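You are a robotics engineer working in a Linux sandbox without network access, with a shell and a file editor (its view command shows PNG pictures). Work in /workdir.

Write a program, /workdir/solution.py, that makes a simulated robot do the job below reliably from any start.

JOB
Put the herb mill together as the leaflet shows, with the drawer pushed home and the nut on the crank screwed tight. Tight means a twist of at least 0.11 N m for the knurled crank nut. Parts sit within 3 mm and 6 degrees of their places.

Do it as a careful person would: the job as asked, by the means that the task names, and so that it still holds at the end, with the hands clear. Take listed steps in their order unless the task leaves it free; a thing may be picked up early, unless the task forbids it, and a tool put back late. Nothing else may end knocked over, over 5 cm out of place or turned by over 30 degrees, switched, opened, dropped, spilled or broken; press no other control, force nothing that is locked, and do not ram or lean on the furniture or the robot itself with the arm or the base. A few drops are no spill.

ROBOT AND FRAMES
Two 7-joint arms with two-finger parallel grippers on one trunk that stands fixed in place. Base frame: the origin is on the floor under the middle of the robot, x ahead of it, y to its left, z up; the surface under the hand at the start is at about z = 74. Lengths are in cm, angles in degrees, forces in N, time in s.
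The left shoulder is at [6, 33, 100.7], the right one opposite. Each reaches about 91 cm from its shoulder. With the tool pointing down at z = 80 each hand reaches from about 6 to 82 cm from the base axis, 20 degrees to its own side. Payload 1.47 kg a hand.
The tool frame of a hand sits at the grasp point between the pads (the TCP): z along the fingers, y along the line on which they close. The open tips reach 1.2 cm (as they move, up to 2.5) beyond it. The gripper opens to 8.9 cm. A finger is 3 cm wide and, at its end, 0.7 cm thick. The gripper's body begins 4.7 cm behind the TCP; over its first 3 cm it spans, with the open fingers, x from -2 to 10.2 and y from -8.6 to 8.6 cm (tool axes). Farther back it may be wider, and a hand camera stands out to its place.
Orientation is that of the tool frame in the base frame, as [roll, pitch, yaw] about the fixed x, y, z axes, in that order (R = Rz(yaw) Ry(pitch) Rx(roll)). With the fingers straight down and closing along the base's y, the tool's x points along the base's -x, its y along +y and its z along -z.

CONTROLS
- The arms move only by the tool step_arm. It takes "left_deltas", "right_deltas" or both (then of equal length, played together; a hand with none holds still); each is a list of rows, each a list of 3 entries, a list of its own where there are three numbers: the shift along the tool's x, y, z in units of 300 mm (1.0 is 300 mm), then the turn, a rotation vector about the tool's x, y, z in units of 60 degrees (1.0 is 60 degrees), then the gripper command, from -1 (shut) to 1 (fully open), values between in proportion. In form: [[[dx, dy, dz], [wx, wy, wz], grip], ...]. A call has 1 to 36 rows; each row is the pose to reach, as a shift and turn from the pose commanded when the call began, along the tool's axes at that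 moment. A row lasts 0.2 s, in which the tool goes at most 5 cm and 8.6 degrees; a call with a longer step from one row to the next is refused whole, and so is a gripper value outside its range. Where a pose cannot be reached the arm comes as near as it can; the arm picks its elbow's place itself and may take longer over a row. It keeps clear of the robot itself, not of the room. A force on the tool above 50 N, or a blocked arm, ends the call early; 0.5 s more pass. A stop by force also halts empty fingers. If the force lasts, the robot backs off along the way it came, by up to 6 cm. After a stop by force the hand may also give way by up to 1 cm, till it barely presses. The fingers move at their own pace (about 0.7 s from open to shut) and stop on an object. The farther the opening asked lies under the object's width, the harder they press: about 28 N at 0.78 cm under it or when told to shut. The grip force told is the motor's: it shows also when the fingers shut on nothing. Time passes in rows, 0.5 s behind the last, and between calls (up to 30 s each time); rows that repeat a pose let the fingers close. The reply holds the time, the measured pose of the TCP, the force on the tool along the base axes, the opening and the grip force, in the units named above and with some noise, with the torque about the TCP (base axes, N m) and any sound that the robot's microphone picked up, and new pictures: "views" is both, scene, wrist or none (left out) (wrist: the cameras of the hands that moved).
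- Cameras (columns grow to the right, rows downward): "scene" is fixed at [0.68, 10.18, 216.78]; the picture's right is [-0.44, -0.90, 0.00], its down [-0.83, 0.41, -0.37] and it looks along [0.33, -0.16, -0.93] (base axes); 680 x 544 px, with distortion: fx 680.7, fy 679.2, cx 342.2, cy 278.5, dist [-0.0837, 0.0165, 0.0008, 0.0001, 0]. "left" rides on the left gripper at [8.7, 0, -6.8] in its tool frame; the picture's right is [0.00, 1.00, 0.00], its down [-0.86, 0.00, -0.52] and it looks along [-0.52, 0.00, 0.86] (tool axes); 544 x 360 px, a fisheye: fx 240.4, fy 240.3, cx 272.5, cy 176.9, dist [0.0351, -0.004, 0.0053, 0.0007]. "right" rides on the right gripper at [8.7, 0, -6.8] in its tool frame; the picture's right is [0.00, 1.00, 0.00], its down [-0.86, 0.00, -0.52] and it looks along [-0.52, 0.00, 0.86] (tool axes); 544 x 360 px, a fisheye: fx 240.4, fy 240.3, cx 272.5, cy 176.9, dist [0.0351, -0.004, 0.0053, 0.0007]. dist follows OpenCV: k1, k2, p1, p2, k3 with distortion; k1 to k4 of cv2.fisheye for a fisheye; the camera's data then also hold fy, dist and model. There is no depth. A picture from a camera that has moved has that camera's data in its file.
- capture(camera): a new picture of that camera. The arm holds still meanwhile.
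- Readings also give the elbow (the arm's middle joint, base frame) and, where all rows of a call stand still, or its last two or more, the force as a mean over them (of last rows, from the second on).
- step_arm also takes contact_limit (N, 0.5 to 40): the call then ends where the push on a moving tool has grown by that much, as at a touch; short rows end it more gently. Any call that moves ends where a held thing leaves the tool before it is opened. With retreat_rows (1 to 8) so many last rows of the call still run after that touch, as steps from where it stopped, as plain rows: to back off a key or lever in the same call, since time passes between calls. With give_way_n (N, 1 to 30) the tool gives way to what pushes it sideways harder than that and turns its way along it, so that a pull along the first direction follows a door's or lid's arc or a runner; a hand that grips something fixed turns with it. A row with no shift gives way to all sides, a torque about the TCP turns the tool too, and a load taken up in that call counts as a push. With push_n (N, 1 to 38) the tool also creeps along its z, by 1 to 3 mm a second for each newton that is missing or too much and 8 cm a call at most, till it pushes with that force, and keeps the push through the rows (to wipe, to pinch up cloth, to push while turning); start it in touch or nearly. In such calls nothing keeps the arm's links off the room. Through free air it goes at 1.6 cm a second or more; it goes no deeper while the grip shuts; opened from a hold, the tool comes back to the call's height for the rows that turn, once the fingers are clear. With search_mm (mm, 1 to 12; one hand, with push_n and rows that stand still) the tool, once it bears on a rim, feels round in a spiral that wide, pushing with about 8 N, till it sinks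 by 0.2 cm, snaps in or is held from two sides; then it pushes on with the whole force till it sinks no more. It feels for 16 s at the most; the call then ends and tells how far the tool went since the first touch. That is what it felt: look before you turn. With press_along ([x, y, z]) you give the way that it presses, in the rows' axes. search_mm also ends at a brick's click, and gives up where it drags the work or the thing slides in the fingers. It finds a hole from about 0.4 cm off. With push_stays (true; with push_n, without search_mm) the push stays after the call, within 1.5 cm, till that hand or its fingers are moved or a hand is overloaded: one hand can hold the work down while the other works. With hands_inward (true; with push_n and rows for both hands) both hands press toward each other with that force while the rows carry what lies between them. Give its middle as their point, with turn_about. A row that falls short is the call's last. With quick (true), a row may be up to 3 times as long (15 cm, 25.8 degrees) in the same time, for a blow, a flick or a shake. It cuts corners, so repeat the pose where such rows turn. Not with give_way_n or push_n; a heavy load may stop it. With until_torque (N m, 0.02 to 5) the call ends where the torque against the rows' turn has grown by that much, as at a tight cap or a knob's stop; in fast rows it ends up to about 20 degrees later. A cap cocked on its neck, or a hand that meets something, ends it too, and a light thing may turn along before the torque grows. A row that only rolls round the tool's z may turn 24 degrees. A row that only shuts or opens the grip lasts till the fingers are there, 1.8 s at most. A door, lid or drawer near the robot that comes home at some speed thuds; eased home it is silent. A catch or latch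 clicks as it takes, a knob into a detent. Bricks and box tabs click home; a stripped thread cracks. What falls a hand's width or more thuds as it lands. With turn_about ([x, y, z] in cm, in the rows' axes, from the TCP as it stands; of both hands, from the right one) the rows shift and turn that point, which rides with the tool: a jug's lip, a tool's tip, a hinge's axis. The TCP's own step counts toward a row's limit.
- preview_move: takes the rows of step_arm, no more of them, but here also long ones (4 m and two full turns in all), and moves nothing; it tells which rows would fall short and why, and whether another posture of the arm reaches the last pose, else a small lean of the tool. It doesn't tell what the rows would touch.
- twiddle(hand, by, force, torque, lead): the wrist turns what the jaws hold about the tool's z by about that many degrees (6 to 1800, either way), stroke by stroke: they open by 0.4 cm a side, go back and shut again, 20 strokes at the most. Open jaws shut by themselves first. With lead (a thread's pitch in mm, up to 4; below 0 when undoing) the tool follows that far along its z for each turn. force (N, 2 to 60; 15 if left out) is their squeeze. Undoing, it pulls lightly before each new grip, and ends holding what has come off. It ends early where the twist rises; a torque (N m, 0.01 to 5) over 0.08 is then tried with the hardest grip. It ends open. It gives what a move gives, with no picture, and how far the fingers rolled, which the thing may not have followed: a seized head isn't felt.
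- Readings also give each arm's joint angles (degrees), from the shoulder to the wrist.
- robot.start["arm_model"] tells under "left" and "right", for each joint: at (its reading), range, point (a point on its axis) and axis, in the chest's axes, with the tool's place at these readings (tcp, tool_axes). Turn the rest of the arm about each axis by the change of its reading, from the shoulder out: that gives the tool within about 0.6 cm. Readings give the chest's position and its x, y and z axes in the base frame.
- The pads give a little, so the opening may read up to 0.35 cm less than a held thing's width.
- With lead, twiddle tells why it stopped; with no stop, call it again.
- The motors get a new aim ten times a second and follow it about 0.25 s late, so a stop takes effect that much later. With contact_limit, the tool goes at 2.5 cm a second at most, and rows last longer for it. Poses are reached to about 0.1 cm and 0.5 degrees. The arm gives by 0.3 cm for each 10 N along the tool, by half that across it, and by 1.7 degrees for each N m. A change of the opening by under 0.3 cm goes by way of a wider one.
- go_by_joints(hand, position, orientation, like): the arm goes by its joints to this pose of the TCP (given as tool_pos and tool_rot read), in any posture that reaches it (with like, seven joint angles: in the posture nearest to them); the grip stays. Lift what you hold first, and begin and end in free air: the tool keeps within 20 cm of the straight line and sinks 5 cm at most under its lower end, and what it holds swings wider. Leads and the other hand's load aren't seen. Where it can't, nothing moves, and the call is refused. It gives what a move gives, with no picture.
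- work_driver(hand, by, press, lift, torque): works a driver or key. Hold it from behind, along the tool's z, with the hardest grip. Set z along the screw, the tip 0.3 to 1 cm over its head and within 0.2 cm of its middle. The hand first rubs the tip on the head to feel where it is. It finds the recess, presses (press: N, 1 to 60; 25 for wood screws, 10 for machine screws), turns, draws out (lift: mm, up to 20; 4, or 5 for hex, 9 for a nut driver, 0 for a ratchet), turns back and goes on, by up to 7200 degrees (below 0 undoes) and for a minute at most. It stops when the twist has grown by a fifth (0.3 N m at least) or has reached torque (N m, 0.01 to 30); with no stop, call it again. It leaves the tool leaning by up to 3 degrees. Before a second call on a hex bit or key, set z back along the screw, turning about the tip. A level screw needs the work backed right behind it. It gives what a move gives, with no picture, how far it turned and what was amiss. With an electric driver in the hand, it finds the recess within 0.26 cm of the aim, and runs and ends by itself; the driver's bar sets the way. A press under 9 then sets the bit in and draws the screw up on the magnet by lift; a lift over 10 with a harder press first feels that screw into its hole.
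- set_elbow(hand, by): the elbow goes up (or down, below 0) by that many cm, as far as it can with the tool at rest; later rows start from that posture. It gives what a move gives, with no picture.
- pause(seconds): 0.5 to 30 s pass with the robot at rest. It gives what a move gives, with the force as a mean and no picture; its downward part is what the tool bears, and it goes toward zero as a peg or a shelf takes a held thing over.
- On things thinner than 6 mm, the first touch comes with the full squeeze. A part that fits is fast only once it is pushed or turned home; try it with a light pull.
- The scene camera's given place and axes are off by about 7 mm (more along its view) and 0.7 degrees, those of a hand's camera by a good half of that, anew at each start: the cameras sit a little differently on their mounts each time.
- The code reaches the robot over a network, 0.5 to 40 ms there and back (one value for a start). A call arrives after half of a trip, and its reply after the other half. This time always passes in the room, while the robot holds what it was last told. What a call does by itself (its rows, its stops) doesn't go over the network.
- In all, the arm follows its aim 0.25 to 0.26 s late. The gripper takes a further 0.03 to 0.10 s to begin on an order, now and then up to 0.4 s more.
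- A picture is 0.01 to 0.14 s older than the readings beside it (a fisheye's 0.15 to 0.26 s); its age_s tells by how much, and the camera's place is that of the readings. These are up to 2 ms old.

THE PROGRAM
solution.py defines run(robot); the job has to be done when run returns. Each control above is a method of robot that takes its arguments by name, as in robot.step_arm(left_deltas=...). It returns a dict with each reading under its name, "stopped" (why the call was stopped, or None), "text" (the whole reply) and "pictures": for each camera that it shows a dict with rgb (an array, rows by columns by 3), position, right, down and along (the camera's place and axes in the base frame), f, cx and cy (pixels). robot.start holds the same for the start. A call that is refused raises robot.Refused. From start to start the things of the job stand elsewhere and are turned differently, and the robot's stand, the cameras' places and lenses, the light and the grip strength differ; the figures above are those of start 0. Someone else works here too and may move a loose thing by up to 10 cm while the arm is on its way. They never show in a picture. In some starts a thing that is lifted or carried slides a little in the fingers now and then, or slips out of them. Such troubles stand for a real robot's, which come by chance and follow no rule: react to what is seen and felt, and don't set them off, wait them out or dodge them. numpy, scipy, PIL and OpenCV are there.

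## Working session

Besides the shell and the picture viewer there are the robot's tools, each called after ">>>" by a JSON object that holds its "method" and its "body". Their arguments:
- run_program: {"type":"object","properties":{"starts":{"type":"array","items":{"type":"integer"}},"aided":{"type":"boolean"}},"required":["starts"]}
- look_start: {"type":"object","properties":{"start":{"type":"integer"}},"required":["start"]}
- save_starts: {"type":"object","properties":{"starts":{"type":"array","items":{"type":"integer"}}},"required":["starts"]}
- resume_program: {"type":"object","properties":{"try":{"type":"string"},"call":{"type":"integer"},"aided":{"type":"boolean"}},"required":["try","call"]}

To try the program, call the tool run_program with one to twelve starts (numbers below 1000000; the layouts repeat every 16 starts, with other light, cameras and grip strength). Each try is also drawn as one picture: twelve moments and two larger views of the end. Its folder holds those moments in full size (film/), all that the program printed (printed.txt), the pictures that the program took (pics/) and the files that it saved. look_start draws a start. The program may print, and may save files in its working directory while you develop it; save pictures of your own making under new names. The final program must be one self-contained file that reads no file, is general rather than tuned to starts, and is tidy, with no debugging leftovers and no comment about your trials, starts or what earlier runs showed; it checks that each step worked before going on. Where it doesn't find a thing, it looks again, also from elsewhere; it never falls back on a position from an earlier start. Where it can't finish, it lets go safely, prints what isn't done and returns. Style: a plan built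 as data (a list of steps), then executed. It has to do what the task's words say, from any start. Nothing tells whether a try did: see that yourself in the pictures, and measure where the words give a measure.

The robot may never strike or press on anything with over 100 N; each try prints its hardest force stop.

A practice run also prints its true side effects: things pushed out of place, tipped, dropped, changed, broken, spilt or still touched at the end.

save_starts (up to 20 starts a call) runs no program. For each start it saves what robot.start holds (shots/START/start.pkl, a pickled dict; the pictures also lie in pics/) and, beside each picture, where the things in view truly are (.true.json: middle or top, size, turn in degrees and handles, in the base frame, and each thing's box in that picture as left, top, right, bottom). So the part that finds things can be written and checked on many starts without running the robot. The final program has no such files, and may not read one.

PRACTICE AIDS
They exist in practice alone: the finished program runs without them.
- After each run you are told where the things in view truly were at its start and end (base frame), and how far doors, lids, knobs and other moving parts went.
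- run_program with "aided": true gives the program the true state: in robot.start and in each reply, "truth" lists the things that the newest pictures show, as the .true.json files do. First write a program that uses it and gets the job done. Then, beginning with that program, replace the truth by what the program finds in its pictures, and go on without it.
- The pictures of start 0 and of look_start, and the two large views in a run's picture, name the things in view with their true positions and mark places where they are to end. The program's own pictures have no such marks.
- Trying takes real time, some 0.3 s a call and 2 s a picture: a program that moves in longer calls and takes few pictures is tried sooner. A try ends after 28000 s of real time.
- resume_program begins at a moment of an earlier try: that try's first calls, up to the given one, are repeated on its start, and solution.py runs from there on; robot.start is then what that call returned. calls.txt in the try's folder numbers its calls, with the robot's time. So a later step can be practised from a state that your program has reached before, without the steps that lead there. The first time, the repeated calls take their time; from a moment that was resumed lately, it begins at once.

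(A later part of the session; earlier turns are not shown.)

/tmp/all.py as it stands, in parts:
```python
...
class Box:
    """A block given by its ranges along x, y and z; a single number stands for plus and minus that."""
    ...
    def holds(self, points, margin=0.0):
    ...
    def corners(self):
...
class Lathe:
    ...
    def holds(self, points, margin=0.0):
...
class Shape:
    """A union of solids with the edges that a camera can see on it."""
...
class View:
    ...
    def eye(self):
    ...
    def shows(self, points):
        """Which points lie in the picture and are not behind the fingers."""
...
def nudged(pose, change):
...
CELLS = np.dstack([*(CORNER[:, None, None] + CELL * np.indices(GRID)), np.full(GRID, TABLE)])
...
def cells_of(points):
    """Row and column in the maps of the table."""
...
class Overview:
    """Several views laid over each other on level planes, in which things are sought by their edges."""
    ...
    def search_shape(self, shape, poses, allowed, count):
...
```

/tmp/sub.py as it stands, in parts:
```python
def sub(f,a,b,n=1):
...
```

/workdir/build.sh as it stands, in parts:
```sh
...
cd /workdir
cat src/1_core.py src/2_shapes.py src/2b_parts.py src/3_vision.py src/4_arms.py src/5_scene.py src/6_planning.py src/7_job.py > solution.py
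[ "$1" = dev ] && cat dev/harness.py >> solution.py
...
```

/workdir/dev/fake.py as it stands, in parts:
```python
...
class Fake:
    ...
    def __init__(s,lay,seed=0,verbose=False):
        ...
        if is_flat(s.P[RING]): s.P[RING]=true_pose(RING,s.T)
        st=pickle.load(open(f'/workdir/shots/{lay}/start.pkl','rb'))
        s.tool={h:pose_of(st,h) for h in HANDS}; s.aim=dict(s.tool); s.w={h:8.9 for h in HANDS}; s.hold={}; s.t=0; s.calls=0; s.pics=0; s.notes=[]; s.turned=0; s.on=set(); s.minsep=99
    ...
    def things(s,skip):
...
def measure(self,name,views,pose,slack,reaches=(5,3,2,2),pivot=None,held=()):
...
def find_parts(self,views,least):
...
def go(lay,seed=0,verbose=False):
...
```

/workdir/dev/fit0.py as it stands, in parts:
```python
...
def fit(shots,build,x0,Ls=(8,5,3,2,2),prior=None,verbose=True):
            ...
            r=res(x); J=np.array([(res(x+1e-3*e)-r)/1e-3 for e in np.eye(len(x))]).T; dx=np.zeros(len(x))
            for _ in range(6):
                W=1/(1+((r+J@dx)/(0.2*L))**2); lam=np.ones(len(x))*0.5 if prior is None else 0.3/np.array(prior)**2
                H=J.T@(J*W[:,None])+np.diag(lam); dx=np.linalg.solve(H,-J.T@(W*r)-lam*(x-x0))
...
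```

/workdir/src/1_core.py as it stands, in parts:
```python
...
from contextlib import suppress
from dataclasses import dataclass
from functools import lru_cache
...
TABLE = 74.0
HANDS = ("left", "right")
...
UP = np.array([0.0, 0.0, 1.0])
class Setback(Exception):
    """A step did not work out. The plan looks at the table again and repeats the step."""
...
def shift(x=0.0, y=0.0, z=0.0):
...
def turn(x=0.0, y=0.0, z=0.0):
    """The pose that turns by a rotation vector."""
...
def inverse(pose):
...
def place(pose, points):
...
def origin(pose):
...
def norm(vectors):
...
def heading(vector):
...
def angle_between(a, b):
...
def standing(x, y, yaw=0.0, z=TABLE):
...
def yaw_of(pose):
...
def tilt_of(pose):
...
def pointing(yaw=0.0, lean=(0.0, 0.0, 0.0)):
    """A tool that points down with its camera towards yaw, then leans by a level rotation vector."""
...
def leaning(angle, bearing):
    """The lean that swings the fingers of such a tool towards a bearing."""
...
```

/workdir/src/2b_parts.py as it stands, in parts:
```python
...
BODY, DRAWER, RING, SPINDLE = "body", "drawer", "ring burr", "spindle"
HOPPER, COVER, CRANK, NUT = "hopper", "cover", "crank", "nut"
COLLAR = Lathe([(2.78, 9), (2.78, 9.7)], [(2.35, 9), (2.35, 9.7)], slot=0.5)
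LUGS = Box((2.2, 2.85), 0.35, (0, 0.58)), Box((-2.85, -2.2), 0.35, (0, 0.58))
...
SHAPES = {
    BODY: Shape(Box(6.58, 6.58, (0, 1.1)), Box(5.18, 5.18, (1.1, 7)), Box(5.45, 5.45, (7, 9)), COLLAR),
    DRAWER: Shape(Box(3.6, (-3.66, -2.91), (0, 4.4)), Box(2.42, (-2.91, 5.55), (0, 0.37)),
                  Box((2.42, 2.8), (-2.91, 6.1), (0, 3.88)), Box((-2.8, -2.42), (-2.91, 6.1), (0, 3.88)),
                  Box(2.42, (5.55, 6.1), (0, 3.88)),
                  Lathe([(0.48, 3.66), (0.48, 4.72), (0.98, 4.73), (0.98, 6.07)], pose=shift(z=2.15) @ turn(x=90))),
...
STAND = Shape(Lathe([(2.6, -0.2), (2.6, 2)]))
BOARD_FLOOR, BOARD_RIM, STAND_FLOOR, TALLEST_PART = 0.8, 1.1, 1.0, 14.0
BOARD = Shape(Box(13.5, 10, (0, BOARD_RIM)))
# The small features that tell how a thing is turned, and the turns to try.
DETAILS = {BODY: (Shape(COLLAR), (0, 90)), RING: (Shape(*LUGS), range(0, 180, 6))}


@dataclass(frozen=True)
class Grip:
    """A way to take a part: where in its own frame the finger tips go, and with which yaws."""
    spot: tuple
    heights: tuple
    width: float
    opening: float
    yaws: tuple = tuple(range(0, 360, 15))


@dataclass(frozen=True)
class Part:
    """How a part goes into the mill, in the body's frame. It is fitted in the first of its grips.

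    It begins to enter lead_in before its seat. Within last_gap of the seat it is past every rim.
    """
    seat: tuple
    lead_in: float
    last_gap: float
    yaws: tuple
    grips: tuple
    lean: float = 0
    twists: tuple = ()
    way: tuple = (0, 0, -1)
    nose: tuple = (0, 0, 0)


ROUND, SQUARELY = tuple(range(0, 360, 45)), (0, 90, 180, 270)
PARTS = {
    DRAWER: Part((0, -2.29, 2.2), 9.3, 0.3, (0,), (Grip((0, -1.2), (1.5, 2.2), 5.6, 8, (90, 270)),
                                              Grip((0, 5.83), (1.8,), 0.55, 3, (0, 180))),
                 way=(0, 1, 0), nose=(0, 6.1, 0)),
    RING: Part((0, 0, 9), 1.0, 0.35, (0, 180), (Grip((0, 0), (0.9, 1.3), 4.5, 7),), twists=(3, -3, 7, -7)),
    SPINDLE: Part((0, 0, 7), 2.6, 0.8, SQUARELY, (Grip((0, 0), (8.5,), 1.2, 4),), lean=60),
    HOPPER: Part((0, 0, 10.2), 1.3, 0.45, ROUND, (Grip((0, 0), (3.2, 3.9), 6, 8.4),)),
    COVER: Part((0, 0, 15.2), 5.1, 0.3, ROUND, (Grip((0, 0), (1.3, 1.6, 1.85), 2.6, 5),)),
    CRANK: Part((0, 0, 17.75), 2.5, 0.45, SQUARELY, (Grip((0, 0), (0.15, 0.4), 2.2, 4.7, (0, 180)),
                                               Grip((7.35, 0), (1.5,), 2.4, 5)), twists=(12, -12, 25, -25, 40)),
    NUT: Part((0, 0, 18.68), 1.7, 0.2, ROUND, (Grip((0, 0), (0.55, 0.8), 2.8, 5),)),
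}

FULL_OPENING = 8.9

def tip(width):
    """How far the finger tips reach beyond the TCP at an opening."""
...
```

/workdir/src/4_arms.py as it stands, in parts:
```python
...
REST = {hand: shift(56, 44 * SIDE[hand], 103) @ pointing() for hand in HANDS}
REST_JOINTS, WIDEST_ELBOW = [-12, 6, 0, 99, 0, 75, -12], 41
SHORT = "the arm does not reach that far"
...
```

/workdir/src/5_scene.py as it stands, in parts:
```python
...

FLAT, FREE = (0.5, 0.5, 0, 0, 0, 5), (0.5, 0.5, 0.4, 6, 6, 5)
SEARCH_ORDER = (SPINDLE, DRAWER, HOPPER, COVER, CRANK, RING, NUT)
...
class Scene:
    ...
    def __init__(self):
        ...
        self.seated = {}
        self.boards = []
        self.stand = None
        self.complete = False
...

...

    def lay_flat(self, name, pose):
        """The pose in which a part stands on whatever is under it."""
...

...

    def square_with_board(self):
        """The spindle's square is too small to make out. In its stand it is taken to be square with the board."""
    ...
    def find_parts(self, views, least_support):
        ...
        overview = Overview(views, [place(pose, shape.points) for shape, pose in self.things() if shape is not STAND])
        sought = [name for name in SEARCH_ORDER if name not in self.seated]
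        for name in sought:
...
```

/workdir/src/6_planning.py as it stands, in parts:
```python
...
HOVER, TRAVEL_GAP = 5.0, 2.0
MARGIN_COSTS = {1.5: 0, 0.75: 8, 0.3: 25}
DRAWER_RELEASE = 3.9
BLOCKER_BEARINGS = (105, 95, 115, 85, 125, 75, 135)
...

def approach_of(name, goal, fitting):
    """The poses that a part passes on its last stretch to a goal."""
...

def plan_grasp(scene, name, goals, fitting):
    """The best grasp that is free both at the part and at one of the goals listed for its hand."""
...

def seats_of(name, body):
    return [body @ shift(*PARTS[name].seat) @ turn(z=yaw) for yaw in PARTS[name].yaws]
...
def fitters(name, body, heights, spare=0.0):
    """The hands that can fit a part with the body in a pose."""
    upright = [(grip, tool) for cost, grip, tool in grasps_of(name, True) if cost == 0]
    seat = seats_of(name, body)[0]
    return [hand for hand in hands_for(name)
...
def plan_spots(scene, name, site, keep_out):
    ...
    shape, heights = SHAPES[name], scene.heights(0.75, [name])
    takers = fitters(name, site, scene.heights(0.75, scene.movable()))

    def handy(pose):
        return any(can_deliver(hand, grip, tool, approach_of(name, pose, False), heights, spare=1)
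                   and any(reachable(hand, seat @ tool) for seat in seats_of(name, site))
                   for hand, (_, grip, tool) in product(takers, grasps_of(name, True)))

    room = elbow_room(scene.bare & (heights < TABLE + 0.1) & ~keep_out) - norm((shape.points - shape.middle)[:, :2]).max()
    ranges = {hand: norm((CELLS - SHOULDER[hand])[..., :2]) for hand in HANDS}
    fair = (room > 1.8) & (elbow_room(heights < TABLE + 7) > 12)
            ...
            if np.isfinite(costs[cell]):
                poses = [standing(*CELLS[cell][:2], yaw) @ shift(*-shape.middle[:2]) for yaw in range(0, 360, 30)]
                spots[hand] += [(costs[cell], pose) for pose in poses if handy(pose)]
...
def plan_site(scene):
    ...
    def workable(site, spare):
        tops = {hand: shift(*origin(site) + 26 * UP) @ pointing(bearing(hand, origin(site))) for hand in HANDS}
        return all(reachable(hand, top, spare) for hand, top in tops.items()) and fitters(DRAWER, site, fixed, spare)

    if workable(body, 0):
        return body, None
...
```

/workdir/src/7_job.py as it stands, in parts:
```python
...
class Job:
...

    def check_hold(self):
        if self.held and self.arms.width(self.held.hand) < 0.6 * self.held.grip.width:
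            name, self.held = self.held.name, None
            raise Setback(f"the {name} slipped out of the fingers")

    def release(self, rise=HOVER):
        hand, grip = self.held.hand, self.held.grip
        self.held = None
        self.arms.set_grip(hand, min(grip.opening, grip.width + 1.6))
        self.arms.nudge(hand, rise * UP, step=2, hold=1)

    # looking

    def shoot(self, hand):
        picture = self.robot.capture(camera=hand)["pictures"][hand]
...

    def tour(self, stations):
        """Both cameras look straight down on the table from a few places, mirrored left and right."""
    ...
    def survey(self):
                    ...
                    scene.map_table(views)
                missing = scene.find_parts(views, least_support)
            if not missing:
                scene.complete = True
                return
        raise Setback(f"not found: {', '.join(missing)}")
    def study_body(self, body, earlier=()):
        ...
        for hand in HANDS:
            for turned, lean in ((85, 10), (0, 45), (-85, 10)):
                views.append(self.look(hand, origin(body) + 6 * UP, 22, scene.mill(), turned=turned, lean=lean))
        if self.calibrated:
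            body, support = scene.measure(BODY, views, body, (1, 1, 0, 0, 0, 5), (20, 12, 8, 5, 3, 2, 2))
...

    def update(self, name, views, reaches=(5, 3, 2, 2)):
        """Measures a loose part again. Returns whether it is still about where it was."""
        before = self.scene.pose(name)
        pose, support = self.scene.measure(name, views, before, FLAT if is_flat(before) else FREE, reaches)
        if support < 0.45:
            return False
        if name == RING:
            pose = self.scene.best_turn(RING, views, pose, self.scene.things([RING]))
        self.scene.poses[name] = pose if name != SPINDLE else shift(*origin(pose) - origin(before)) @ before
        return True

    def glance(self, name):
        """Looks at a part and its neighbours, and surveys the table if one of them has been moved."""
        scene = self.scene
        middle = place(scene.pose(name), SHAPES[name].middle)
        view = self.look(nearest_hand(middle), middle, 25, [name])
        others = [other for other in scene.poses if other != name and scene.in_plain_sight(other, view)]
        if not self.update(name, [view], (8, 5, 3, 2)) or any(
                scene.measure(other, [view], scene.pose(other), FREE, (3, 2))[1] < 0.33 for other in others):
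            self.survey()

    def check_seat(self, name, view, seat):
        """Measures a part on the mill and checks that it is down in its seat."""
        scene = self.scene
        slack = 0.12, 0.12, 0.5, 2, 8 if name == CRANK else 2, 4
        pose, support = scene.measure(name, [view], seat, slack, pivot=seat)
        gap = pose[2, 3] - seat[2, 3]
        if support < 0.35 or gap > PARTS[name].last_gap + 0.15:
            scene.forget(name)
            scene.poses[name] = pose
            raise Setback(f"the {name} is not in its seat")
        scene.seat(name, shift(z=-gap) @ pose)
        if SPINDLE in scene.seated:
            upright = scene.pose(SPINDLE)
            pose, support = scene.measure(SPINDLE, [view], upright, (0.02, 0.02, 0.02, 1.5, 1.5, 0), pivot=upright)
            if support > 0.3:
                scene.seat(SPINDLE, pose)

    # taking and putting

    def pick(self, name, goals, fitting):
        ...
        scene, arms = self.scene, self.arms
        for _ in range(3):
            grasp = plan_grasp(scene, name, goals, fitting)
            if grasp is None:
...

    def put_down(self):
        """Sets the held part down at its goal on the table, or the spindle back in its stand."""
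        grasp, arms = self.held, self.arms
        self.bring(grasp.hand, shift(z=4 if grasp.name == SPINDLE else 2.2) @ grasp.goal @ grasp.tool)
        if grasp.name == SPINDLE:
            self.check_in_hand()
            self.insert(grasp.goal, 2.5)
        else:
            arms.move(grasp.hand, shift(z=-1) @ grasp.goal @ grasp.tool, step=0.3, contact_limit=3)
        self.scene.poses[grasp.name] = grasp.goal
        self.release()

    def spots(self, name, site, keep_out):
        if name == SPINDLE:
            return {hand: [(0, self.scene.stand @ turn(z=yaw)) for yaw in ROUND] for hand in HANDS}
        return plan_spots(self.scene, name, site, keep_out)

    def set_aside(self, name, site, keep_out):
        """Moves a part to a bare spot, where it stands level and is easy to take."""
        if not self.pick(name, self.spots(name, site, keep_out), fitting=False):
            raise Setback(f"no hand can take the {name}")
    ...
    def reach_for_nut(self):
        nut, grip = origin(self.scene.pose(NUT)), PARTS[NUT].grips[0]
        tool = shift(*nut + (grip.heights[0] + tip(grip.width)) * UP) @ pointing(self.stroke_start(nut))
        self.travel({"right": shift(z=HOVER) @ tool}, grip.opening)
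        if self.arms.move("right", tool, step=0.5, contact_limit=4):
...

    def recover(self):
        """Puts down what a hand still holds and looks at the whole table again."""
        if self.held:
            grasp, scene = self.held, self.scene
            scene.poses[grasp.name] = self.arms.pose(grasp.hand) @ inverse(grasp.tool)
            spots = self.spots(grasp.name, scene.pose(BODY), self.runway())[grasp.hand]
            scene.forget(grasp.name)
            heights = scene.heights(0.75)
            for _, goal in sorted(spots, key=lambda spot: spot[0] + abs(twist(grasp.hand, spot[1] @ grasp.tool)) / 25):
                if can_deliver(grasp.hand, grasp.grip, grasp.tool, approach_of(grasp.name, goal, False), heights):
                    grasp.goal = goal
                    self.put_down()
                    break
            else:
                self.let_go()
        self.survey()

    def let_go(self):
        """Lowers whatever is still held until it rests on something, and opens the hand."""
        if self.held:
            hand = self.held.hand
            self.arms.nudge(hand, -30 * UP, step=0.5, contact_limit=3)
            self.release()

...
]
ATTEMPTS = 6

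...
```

```bash
cd /workdir && mkdir -p old && cp -r src old/src_016 && cd dev && python3 - <<'E'
from sub import sub
def cut(f,a,b,new):
    f='/workdir/'+f; s=open(f).read(); i=s.index(a); j=s.index(b,i) if b else len(s); open(f,'w').write(s[:i]+new+s[j:])
open('/workdir/dev/sub.py','a').write('''
def cut(f,a,b,new):
    f='/workdir/'+f; s=open(f).read(); assert s.count(a)==1,(a,s.count(a)); i=s.index(a); j=s.index(b,i+1) if b else len(s); open(f,'w').write(s[:i]+new+s[j:])
''')
cut('src/2b_parts.py','@dataclass(frozen=True)\nclass Grip','FULL_OPENING = 8.9','''@dataclass(frozen=True)
class Grip:
    """A way to take a part: the spot in its own frame that lies between the pads, and the yaws about it."""
    spot: tuple
    width: float
    opening: float
    yaws: tuple = tuple(range(0, 360, 15))
    fits: bool = True

    def tool(self, yaw=0, lean=0, aside=0, depth=DEPTHS[0]):
        """The tool's pose in the part's frame, with the finger tips at some depth beyond the spot."""
        return shift(*self.spot) @ turn(z=yaw) @ turn(y=lean) @ turn(x=180) @ shift(aside, 0, depth - tip(self.width))


@dataclass(frozen=True)
class Part:
    """How a part goes into the mill, in the body's frame, and how it may lie after a fall.

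    It begins to enter lead_in before its seat. Within last_gap of the seat it is past every rim.
    """
    seat: tuple
    lead_in: float
    last_gap: float
    yaws: tuple
    grips: tuple
    fallen: tuple = ()
    lean: float = 0
    twists: tuple = ()
    way: tuple = (0, 0, -1)
    nose: tuple = (0, 0, 0)


ROUND, SQUARELY = tuple(range(0, 360, 45)), (0, 90, 180, 270)
ON_SIDE, UPSIDE_DOWN = turn(x=90), turn(x=180)
PARTS = {
    DRAWER: Part((0, -2.29, 2.2), 9.3, 0.3, (0,),
                 (Grip((0, -1.2, 1.95), 5.6, 8, (90, 270)), Grip((0, 5.83, 2.25), 0.55, 3, (0, 180), fits=False)),
                 (turn(y=90), turn(y=-90), UPSIDE_DOWN), way=(0, 1, 0), nose=(0, 6.1, 0)),
    RING: Part((0, 0, 9), 1.0, 0.35, (0, 180), (Grip((0, 0, 1.35), 4.5, 7),),
               (ON_SIDE, UPSIDE_DOWN), twists=(3, -3, 7, -7)),
    SPINDLE: Part((0, 0, 7), 2.6, 0.8, ROUND, (Grip((0, 0, 8.95), 1.2, 4), Grip((0, 0, 6.5), 1.2, 4)),
                  (turn(x=95.7),), lean=70),
    HOPPER: Part((0, 0, 10.2), 1.3, 0.45, ROUND, (Grip((0, 0, 3.65), 6, 8.4),), (ON_SIDE, UPSIDE_DOWN)),
    COVER: Part((0, 0, 15.2), 5.1, 0.3, ROUND, (Grip((0, 0, 1.75), 2.6, 5), Grip((0, 0, 0.83), 6, 8.4, fits=False)),
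                (turn(x=141), UPSIDE_DOWN)),
    CRANK: Part((0, 0, 17.75), 2.5, 0.45, SQUARELY,
                (Grip((0, 0, 0.6), 2.2, 4.7, (0, 180)), Grip((7.35, 0, 1.95), 2.4, 5, fits=False)),
                (ON_SIDE, turn(x=-90), turn(y=160)), twists=(12, -12, 25, -25, 40)),
    NUT: Part((0, 0, 18.68), 1.7, 0.2, ROUND, (Grip((0, 0, 1), 2.8, 5),), (ON_SIDE, UPSIDE_DOWN)),
}


def resting(name, pose, level=TABLE):
    """A pose moved up or down till the part touches a level."""
    return shift(z=level - place(pose, SHAPES[name].points)[:, 2].min()) @ pose


def lying(name, attitude, x, y, yaw, level=TABLE):
    """The pose in which a part rests in some attitude with its middle over a point."""
    return resting(name, standing(x, y, yaw) @ attitude @ shift(*-SHAPES[name].middle), level)


''')
sub('src/2b_parts.py','''DETAILS = {BODY: (Shape(COLLAR), (0, 90)), RING: (Shape(*LUGS), range(0, 180, 6))}
''','''DETAILS = {BODY: (Shape(COLLAR), (0, 90)), RING: (Shape(*LUGS), range(0, 180, 6))}
DEPTHS = (0.45, 0.15)
''')
sub('src/2b_parts.py','BOARD_FLOOR, BOARD_RIM, STAND_FLOOR, TALLEST_PART = 0.8, 1.1, 1.0, 14.0','BOARD_FLOOR, BOARD_RIM, STAND_FLOOR, BODY_TOP, TALLEST_PART = 0.8, 1.1, 1.0, 9.0, 14.0')
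sub('src/4_arms.py',', -12], 41',', -12], 46')

# ---- planning
cut('src/6_planning.py','@dataclass\nclass Grasp','def approach_of','''@dataclass
class Grasp:
    """A part in a hand: tool is the tool's pose in the part's frame, goal the pose the part is taken to.

    sag is how much lower than that the part may hang.
    """
    name: str
    hand: str
    grip: Grip
    tool: np.ndarray
    goal: np.ndarray = None
    sag: float = 0.0

    def cloud(self):
        skin = place(inverse(self.tool), SHAPES[self.name].skin(0.4))
        return np.vstack([skin, 2 * skin + (0, 0, self.sag / 2)]) if self.sag else skin

    def clears_part(self):
        hand = place(self.tool, np.vstack([hand_cloud(self.grip.opening), hand_cloud(self.grip.width + 0.4)]))
        return not SHAPES[self.name].holds(hand[norm(hand) < 14], 0.05).any()


@lru_cache(maxsize=None)
def grasps_of(name, fitting):
    """Each way to hold a part, as (cost, grip, the tool's pose in the part's frame)."""
    part, grasps = PARTS[name], []
    leans = sorted({side * lean for lean in LEANS for side in (1, -1) if lean <= part.lean or not fitting})
    for rank, grip in enumerate(part.grips):
        for yaw, lean, aside, depth in product(grip.yaws, leans, (0, 0.9, -0.9), DEPTHS):
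            cost = 12 * rank + 12 * abs(aside) + 25 * (DEPTHS[0] - depth)
            if not fitting or (grip.fits and (lean or not cost)):
                grasps.append((cost, grip, grip.tool(yaw, lean, aside, depth)))
    return grasps


''')
cut('src/6_planning.py','def plan_grasp','def seats_of','''def can_raise(pose):
    """Whether some hand can take a part that lies on its side from the end that belongs on top."""
    top = heading(pose[:3, 2])
    tool = shift(*origin(pose) + 3 * UP) @ pointing(top, leaning(32, top + 180))
    return any(reachable(hand, shift(z=HOVER) @ tool, 1) for hand in HANDS)


def plan_goal(grasp, goals, heights, fitting, tipping=0):
    """The best of some goals to which a grasp can take its part. tipping tilts the part about the pads."""
    name, hand, tool = grasp.name, grasp.hand, grasp.tool
    if tipping:
        tip_over = min((turn(*side * tipping * tool[:3, 1]) for side in (1, -1)), key=lambda by: (by @ tool)[2, 2])
        if place(resting(name, tip_over) @ tool, hand_cloud(grasp.grip.opening))[:, 2].min() < TABLE:
            return None
        goals = [(cost, lying(name, tip_over, *place(goal, SHAPES[name].middle)[:2], yaw_of(goal)))
                 for cost, goal in goals]
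        goals = [(cost, goal) for cost, goal in goals if tipping != 90 or can_raise(goal)]
    for _, goal in sorted(goals, key=lambda goal: goal[0] + abs(twist(hand, goal[1] @ tool)) / 25):
        if can_deliver(hand, grasp.grip, tool, approach_of(name, goal, fitting), heights):
            return goal
    return None


def free_grasps(scene, name, hands, fitting):
    """The grasps for which there is room where the part lies, best first."""
    pose, options = scene.pose(name), []
    on_axis = norm((origin(pose) - origin(scene.pose(BODY)))[:2]) < 1
    around = {margin: scene.heights(margin, [name, *scene.mill()] if on_axis else [name]) for margin in MARGIN_COSTS}
    for hand, (cost, grip, tool) in product(hands, grasps_of(name, fitting)):
        at = pose @ tool
        if at[2, 2] < -0.5 and abs(at[2, 1]) < 0.5 and reachable(hand, at) and reachable(hand, shift(z=HOVER) @ at):
            cost += angle_between(at[:3, 2], -UP) + 30 * abs(at[2, 1])
            cost += abs(twist(hand, at)) / 25 + norm(wrist_of(hand, at)) / 4
            options += [(cost + extra, margin, Grasp(name, hand, grip, tool)) for margin, extra in MARGIN_COSTS.items()]
    seen = set()
    for _, margin, grasp in sorted(options, key=lambda option: option[0]):
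        grip, at, key = grasp.grip, pose @ grasp.tool, (grasp.hand, id(grasp.tool))
        widths = grip.opening, (grip.opening + grip.width) / 2, grip.width
        if key not in seen and all(lift_needed(around[margin], at, hand_cloud(width)) < -0.05 for width in widths):
            seen.add(key)
            if grasp.clears_part():
                yield grasp


def plan_grasp(scene, name, goals, fitting):
    """The best grasp that is free both at the part and at one of the goals listed for its hand.

    A part that has fallen over is set down as nearly upright as the hand can turn it in one go.
    """
    heights = scene.heights(0.75, [name, *scene.mill()] if fitting else [name])
    tilt = 0 if fitting or name == SPINDLE else tilt_of(scene.pose(name))
    for tipping in (angle for angle in TIPPINGS if angle < tilt - 30 or angle == 90 * round(tilt / 90)):
        for grasp in free_grasps(scene, name, goals, fitting):
            grasp.goal = plan_goal(grasp, goals[grasp.hand], heights, fitting, tipping)
            if grasp.goal is not None:
                return grasp
    return None


''')
sub('src/6_planning.py','''MARGIN_COSTS = {1.5: 0, 0.75: 8, 0.3: 25}
''','''MARGIN_COSTS = {1.5: 0, 0.75: 8, 0.3: 25, 0: 60}
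LEANS = (0, 8, 16, 24, 32, 45, 58, 70, 90, 110, 122, 135, 148, 164, 180)
TIPPINGS = (0, 20, 35, 72, 80, 90, 180)
''')
sub('src/6_planning.py','''    upright = [(grip, tool) for cost, grip, tool in grasps_of(name, True) if cost == 0]
''','''    grip = PARTS[name].grips[0]
    upright = [(grip, grip.tool(yaw)) for yaw in grip.yaws]
''')
sub('src/6_planning.py','''        return any(can_deliver(hand, grip, tool, approach_of(name, pose, False), heights, spare=1)
                   and any(reachable(hand, seat @ tool) for seat in seats_of(name, site))
                   for hand, (_, grip, tool) in product(takers, grasps_of(name, True)))
''','''        return any(can_deliver(hand, grip, tool, approach_of(name, pose, False), heights, spare=1)
                   and any(reachable(hand, seat @ tool) for seat in seats_of(name, site))
                   for hand, (_, grip, tool) in product(takers, grasps))
''')
sub('src/6_planning.py','''    takers = fitters(name, site, scene.heights(0.75, scene.movable()))
''','''    takers = fitters(name, site, scene.heights(0.75, scene.movable()))
    attitude = PARTS[name].fallen[0] if name == SPINDLE else np.eye(4)
    grasps = [grasp for grasp in grasps_of(name, True) if (attitude @ grasp[2])[2, 2] < -0.85
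              and abs((attitude @ grasp[2])[2, 1]) < 0.1]
''')
sub('src/6_planning.py','poses = [standing(*CELLS[cell][:2], yaw) @ shift(*-shape.middle[:2]) for yaw in range(0, 360, 30)]','poses = [lying(name, attitude, *CELLS[cell][:2], yaw) for yaw in range(0, 360, 30)]')
sub('src/6_planning.py','''    room = elbow_room(scene.bare & (heights < TABLE + 0.1) & ~keep_out) - norm((shape.points - shape.middle)[:, :2]).max()
''','''    radius = norm(((shape.points - shape.middle) @ attitude[:3, :3].T)[:, :2]).max()
    room = elbow_room(scene.bare & (heights < TABLE + 0.1) & ~keep_out) - radius
''')
sub('src/6_planning.py','origin(site) + 26 * UP','origin(site) + 26.5 * UP')
sub('src/6_planning.py','if workable(body, 0):','if workable(body, 0.3):')

# ---- scene
cut('src/5_scene.py','    def lay_flat','    def square_with_board','''    def over_body(self):
        return area_of(place(self.pose(BODY), Box(5.45, 5.45, 0).corners()))

    def lay_flat(self, name, pose):
        """The pose in which a part stands on the table, a board or its stand."""
        ground = self.ground[cells_of(place(pose, SHAPES[name].middle))] - TABLE
        floor = STAND_FLOOR if name == SPINDLE else BOARD_FLOOR if ground > 0.4 else 0
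        return standing(*origin(pose)[:2], yaw_of(pose), TABLE + floor)

    def clashes(self, name, pose):
        skin = place(pose, SHAPES[name].skin(0.4))
        return any(shape.holds(place(inverse(at), skin), 0.1).mean() > 0.03
                   for shape, at in self.things([name]) if shape is not STAND or name != SPINDLE or tilt_of(pose) > 45)

    def guesses(self, name, overview, area, attitude):
        """The few places in an area at which a part in one attitude matches the edges best."""
        shape, over_body = SHAPES[name], self.over_body()
        alike_all_round = name not in (DRAWER, CRANK) and abs(attitude[2, 2]) > 0.99
        yaws = (0,) if alike_all_round else np.arange(0, 360, 80 / norm(shape.high - shape.low))
        low = (STAND_FLOOR,) if name == SPINDLE and is_flat(attitude) else (0, BOARD_FLOOR)
        for floors, allowed in ((low, area & ~over_body), ((BODY_TOP,), area & over_body)):
            if allowed.any():
                starts = [lying(name, attitude, 0, 0, yaw, TABLE + floor) for yaw in yaws for floor in floors]
                found = overview.search_shape(shape, starts, allowed, 10)
                yield from [pose for _, pose in found if not self.clashes(name, pose)][:4]

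    def match(self, name, views, pose):
        """Fits a part freely, and standing flat if that is as good. Returns (support, pose)."""
        middle = place(pose, [SHAPES[name].middle])
        views = sorted((view for view in views if view.shows(middle)[0]),
                       key=lambda view: norm(origin(view.eye) - middle[0]))[:4]
        if not views:
            return 0.0, pose
        pose, support = self.measure(name, views, pose, FREE, (4, 3, 2, 2))
        flat = self.lay_flat(name, pose)
        if tilt_of(pose) < 15 and abs(pose[2, 3] - flat[2, 3]) < 1.5:
            level = tilt_of(pose) < 2.5 and abs(pose[2, 3] - flat[2, 3]) < 0.45
            flat, flat_support = self.measure(name, views, flat, FLAT, (2, 2))
            if flat_support > support - (0.15 if level else 0.05):
                return max(support, flat_support), flat
        return support, pose

    def find_part(self, name, overview, area, hints, any_way_up):
        """The matches for a part in an area, best first, as (support, pose)."""
        attitudes = [np.eye(4), *PARTS[name].fallen * any_way_up]
        starts = hints + [pose for attitude in attitudes for pose in self.guesses(name, overview, area, attitude)]
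        matches = [self.match(name, overview.views, pose) for pose in starts]
        return sorted([*matches, (0.0, np.eye(4))], key=lambda match: -match[0])

    def scrutinise(self, name, views, point, hints):
        """Seeks a part near a point in close views, however it lies or leans. Returns (support, pose)."""
        area = self.table & (norm((CELLS - point)[..., :2]) < 9)
        matches = self.find_part(name, Overview(views), area, hints, True)[:3]
        shakes = np.random.default_rng(0).normal(size=(45, 6)) * (0.5, 0.5, 0.5, 18, 18, 18)
        for count, shake in enumerate(shakes):
            if max(support for support, _ in matches) > 0.66:
                break
            support, pose = matches[count % len(matches)]
            pivot = shift(*place(pose, SHAPES[name].middle))
            trial = self.match(name, views, nudged(pivot, shake) @ inverse(pivot) @ pose)
            if trial[0] > support:
                matches[count % len(matches)] = trial
        if name == RING:
            matches = [self.match(RING, views, self.best_turn(RING, views, pose, self.things([RING])))
                       for _, pose in matches]
        return max(matches, key=lambda match: match[0])

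''')
cut('src/5_scene.py','        sought = [name for name in SEARCH_ORDER',None,'''        area = self.table & (self.ground < TABLE + 2) & ~self.over_body()
        sought = sorted((name for name in SEARCH_ORDER if name not in self.seated), key=self.fallen.__contains__)
        for any_way_up in (False, True):
            for name in sought:
                if name not in self.poses and (any_way_up or name not in self.fallen):
                    hints = [earlier[name]] if name in earlier else []
                    support, pose = self.find_part(name, overview, area, hints, any_way_up)[0]
                    if support > least_support:
                        self.poses[name] = pose
                        if name == SPINDLE and is_flat(pose):
                            self.square_with_board()
        return [name for name in sought if name not in self.poses]
''')
sub('src/5_scene.py','sought = sorted((name for name in SEARCH_ORDER if name not in self.seated), key=self.fallen.__contains__)','sought = [name for name in SEARCH_ORDER if name not in self.seated]')
sub('src/5_scene.py','''        self.boards = []
''','''        self.fallen = set()
        self.boards = []
''')
sub('src/5_scene.py','FLAT, FREE = (0.5, 0.5, 0, 0, 0, 5), (0.5, 0.5, 0.4, 6, 6, 5)','FLAT, FREE, NEAR = (0.5, 0.5, 0, 0, 0, 5), (0.5, 0.5, 0.4, 6, 6, 5), (0.03, 0.03, 0.02, 0.5, 0.5, 0.5)')

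# ---- job
cut('src/7_job.py','    def check_hold','    def release','''    def check_hold(self):
        """Notices when the held part has dropped, or hangs from the fingers by something else."""
        grasp = self.held
        if grasp and abs(self.arms.width(grasp.hand) - grasp.grip.width) > 0.5:
            self.arms.set_grip(grasp.hand, 0)
            self.scene.fallen.add(grasp.name)
            width = self.arms.width(grasp.hand)
            if width < 0.15:
                self.held = None
                raise Setback(f"the {grasp.name} slipped out of the fingers")
            grasp.grip, grasp.sag = replace(grasp.grip, width=width, opening=min(width + 3, FULL_OPENING)), 8
            raise Setback(f"the {grasp.name} hangs askew in the fingers")

''')
sub('src/1_core.py','from dataclasses import dataclass','from dataclasses import dataclass, replace')
sub('src/7_job.py','''    def tour(self, stations):''','''    def look_around(self, hand, target, subject):
        """Close views of a point from the left, the front and the right."""
        wishes = (85, 10), (0, 45), (-85, 10)
        return [self.look(hand, target, 22, subject, turned=turned, lean=lean) for turned, lean in wishes]

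    def tour(self, stations):''')
sub('src/7_job.py','''            for turned, lean in ((85, 10), (0, 45), (-85, 10)):
                views.append(self.look(hand, origin(body) + 6 * UP, 22, scene.mill(), turned=turned, lean=lean))
''','''            views += self.look_around(hand, origin(body) + 6 * UP, scene.mill())
''')
sub('src/7_job.py','''                missing = scene.find_parts(views, least_support)
''','''                missing = scene.find_parts(views, least_support)
                top = place(scene.pose(BODY), BODY_TOP * UP)
                missing = [name for name in missing if name not in scene.fallen or not self.examine(name, top)]
''')
cut('src/7_job.py','    def update(self','    def check_seat','''    def update(self, name, views, reaches=(5, 3, 2, 2)):
        """Measures a loose part again. Returns whether it is still about where it was."""
        before = self.scene.pose(name)
        if not is_flat(before):
            return self.scene.measure(name, views, before, NEAR, (3, 2))[1] > 0.33
        pose, support = self.scene.measure(name, views, before, FLAT, reaches)
        if support < 0.4:
            return False
        if name == RING:
            pose = self.scene.best_turn(RING, views, pose, self.scene.things([RING]))
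        self.scene.poses[name] = pose if name != SPINDLE else shift(*origin(pose) - origin(before)) @ before
        return True

    def examine(self, name, point):
        """Makes out from several sides how a part near a point lies. Returns whether it is there."""
        scene, hints = self.scene, [self.scene.poses[name]] if name in self.scene.poses else []
        on_mill = scene.over_body()[cells_of(point)]
        views = self.look_around(nearest_hand(point), point, [name, *scene.mill() * bool(on_mill)])
        support, pose = scene.scrutinise(name, views, point, hints + seats_of(name, scene.pose(BODY))[:int(on_mill)])
        if support > 0.45:
            scene.poses[name] = pose
            scene.fallen.discard(name)
        return support > 0.45

    def glance(self, name):
        """Looks at a part and its neighbours, and surveys the table if one of them has been moved."""
        scene = self.scene
        middle = place(scene.pose(name), SHAPES[name].middle)
        if name in scene.fallen or not is_flat(scene.pose(name)):
            if not self.examine(name, middle):
                raise Setback(f"the {name} is no longer where it was")
            return
        view = self.look(nearest_hand(middle), middle, 25, [name])
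        others = [other for other in scene.poses if other != name and scene.in_plain_sight(other, view)]
        if not self.update(name, [view], (8, 5, 3, 2)) or any(
                scene.measure(other, [view], scene.pose(other), FREE, (3, 2))[1] < 0.33 for other in others):
            raise Setback("something has been moved")

''')
sub('src/7_job.py','''"""Looks at a part and its neighbours, and surveys the table if one of them has been moved."""''','''"""Looks at a part and checks that neither it nor one of its neighbours has been moved."""''')
sub('src/7_job.py','''            scene.poses[name] = pose
            raise Setback(f"the {name} is not in its seat")''','''            scene.fallen.add(name)
            raise Setback(f"the {name} is not in its seat")''')
cut('src/7_job.py','    def put_down','    def set_aside','''    def put_down(self):
        """Sets the held part down at its goal on the table, or the spindle back in its stand."""
        grasp, arms = self.held, self.arms
        upright = tilt_of(grasp.goal) < 1
        into_stand = grasp.name == SPINDLE and upright
        self.bring(grasp.hand, shift(z=grasp.sag + (4 if into_stand else 2.2)) @ grasp.goal @ grasp.tool)
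        if into_stand:
            self.check_in_hand()
            self.insert(grasp.goal, 2.5)
        else:
            arms.move(grasp.hand, shift(z=-1) @ grasp.goal @ grasp.tool, step=0.3, contact_limit=3)
        self.scene.poses[grasp.name] = grasp.goal
        if not upright:
            self.scene.fallen.add(grasp.name)
        self.release()

''')
sub('src/7_job.py','self.pick(name, self.spots(name, site, keep_out), fitting=False)','self.pick(name, plan_spots(self.scene, name, site, keep_out), fitting=False)')
sub('src/7_job.py','''        for _ in range(3):
            self.glance(name)''','''        for _ in range(6):
            self.glance(name)''')
sub('src/7_job.py','''        nut, grip = origin(self.scene.pose(NUT)), PARTS[NUT].grips[0]
        tool = shift(*nut + (grip.heights[0] + tip(grip.width)) * UP) @ pointing(self.stroke_start(nut))
''','''        nut, grip = origin(self.scene.pose(NUT)), PARTS[NUT].grips[0]
        tool = shift(*nut) @ grip.tool(self.stroke_start(nut))
''')
cut('src/7_job.py','    def recover','    def let_go','''    def recover(self):
        """Puts down what a hand still holds and looks at the whole table again."""
        if self.held:
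            self.unload()
        self.survey()

    def unload(self):
        grasp, scene = self.held, self.scene
        scene.poses[grasp.name] = self.arms.pose(grasp.hand) @ inverse(grasp.tool)
        spots = plan_spots(scene, grasp.name, scene.pose(BODY), self.runway())[grasp.hand]
        if grasp.name == SPINDLE and not grasp.sag:
            spots += [(-99, scene.stand @ turn(z=yaw)) for yaw in ROUND]
        scene.forget(grasp.name)
        goals = (plan_goal(grasp, spots, scene.heights(0.75), False, tipping) for tipping in TIPPINGS)
        grasp.goal = next((goal for goal in goals if goal is not None), None)
        if grasp.goal is None:
            self.let_go()
        else:
            self.put_down()

''')
sub('src/7_job.py','''            hand = self.held.hand
            self.arms.nudge(hand, -30 * UP, step=0.5, contact_limit=3)
''','''            self.scene.fallen.add(self.held.name)
            self.arms.nudge(self.held.hand, -30 * UP, step=0.5, contact_limit=3)
''')
sub('src/7_job.py','ATTEMPTS = 6','ATTEMPTS = 9')
E
grep -n "heights\[0\]\|\.heights\b" ../src/*.py fake.py harness.py | grep -v "scene.heights\|self.heights\|S.heights"
```

```text
fake.py:95:                                if norm(loc[:2]-gr.spot)<.5 and min(abs(loc[2]-np.array(gr.heights)))<.35 and want<gr.width<s.w[h] and h not in s.hold: s.hold[h]=(n,inverse(p)@s.P[n]); s.w[h]=gr.width; s.t+=.7
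```

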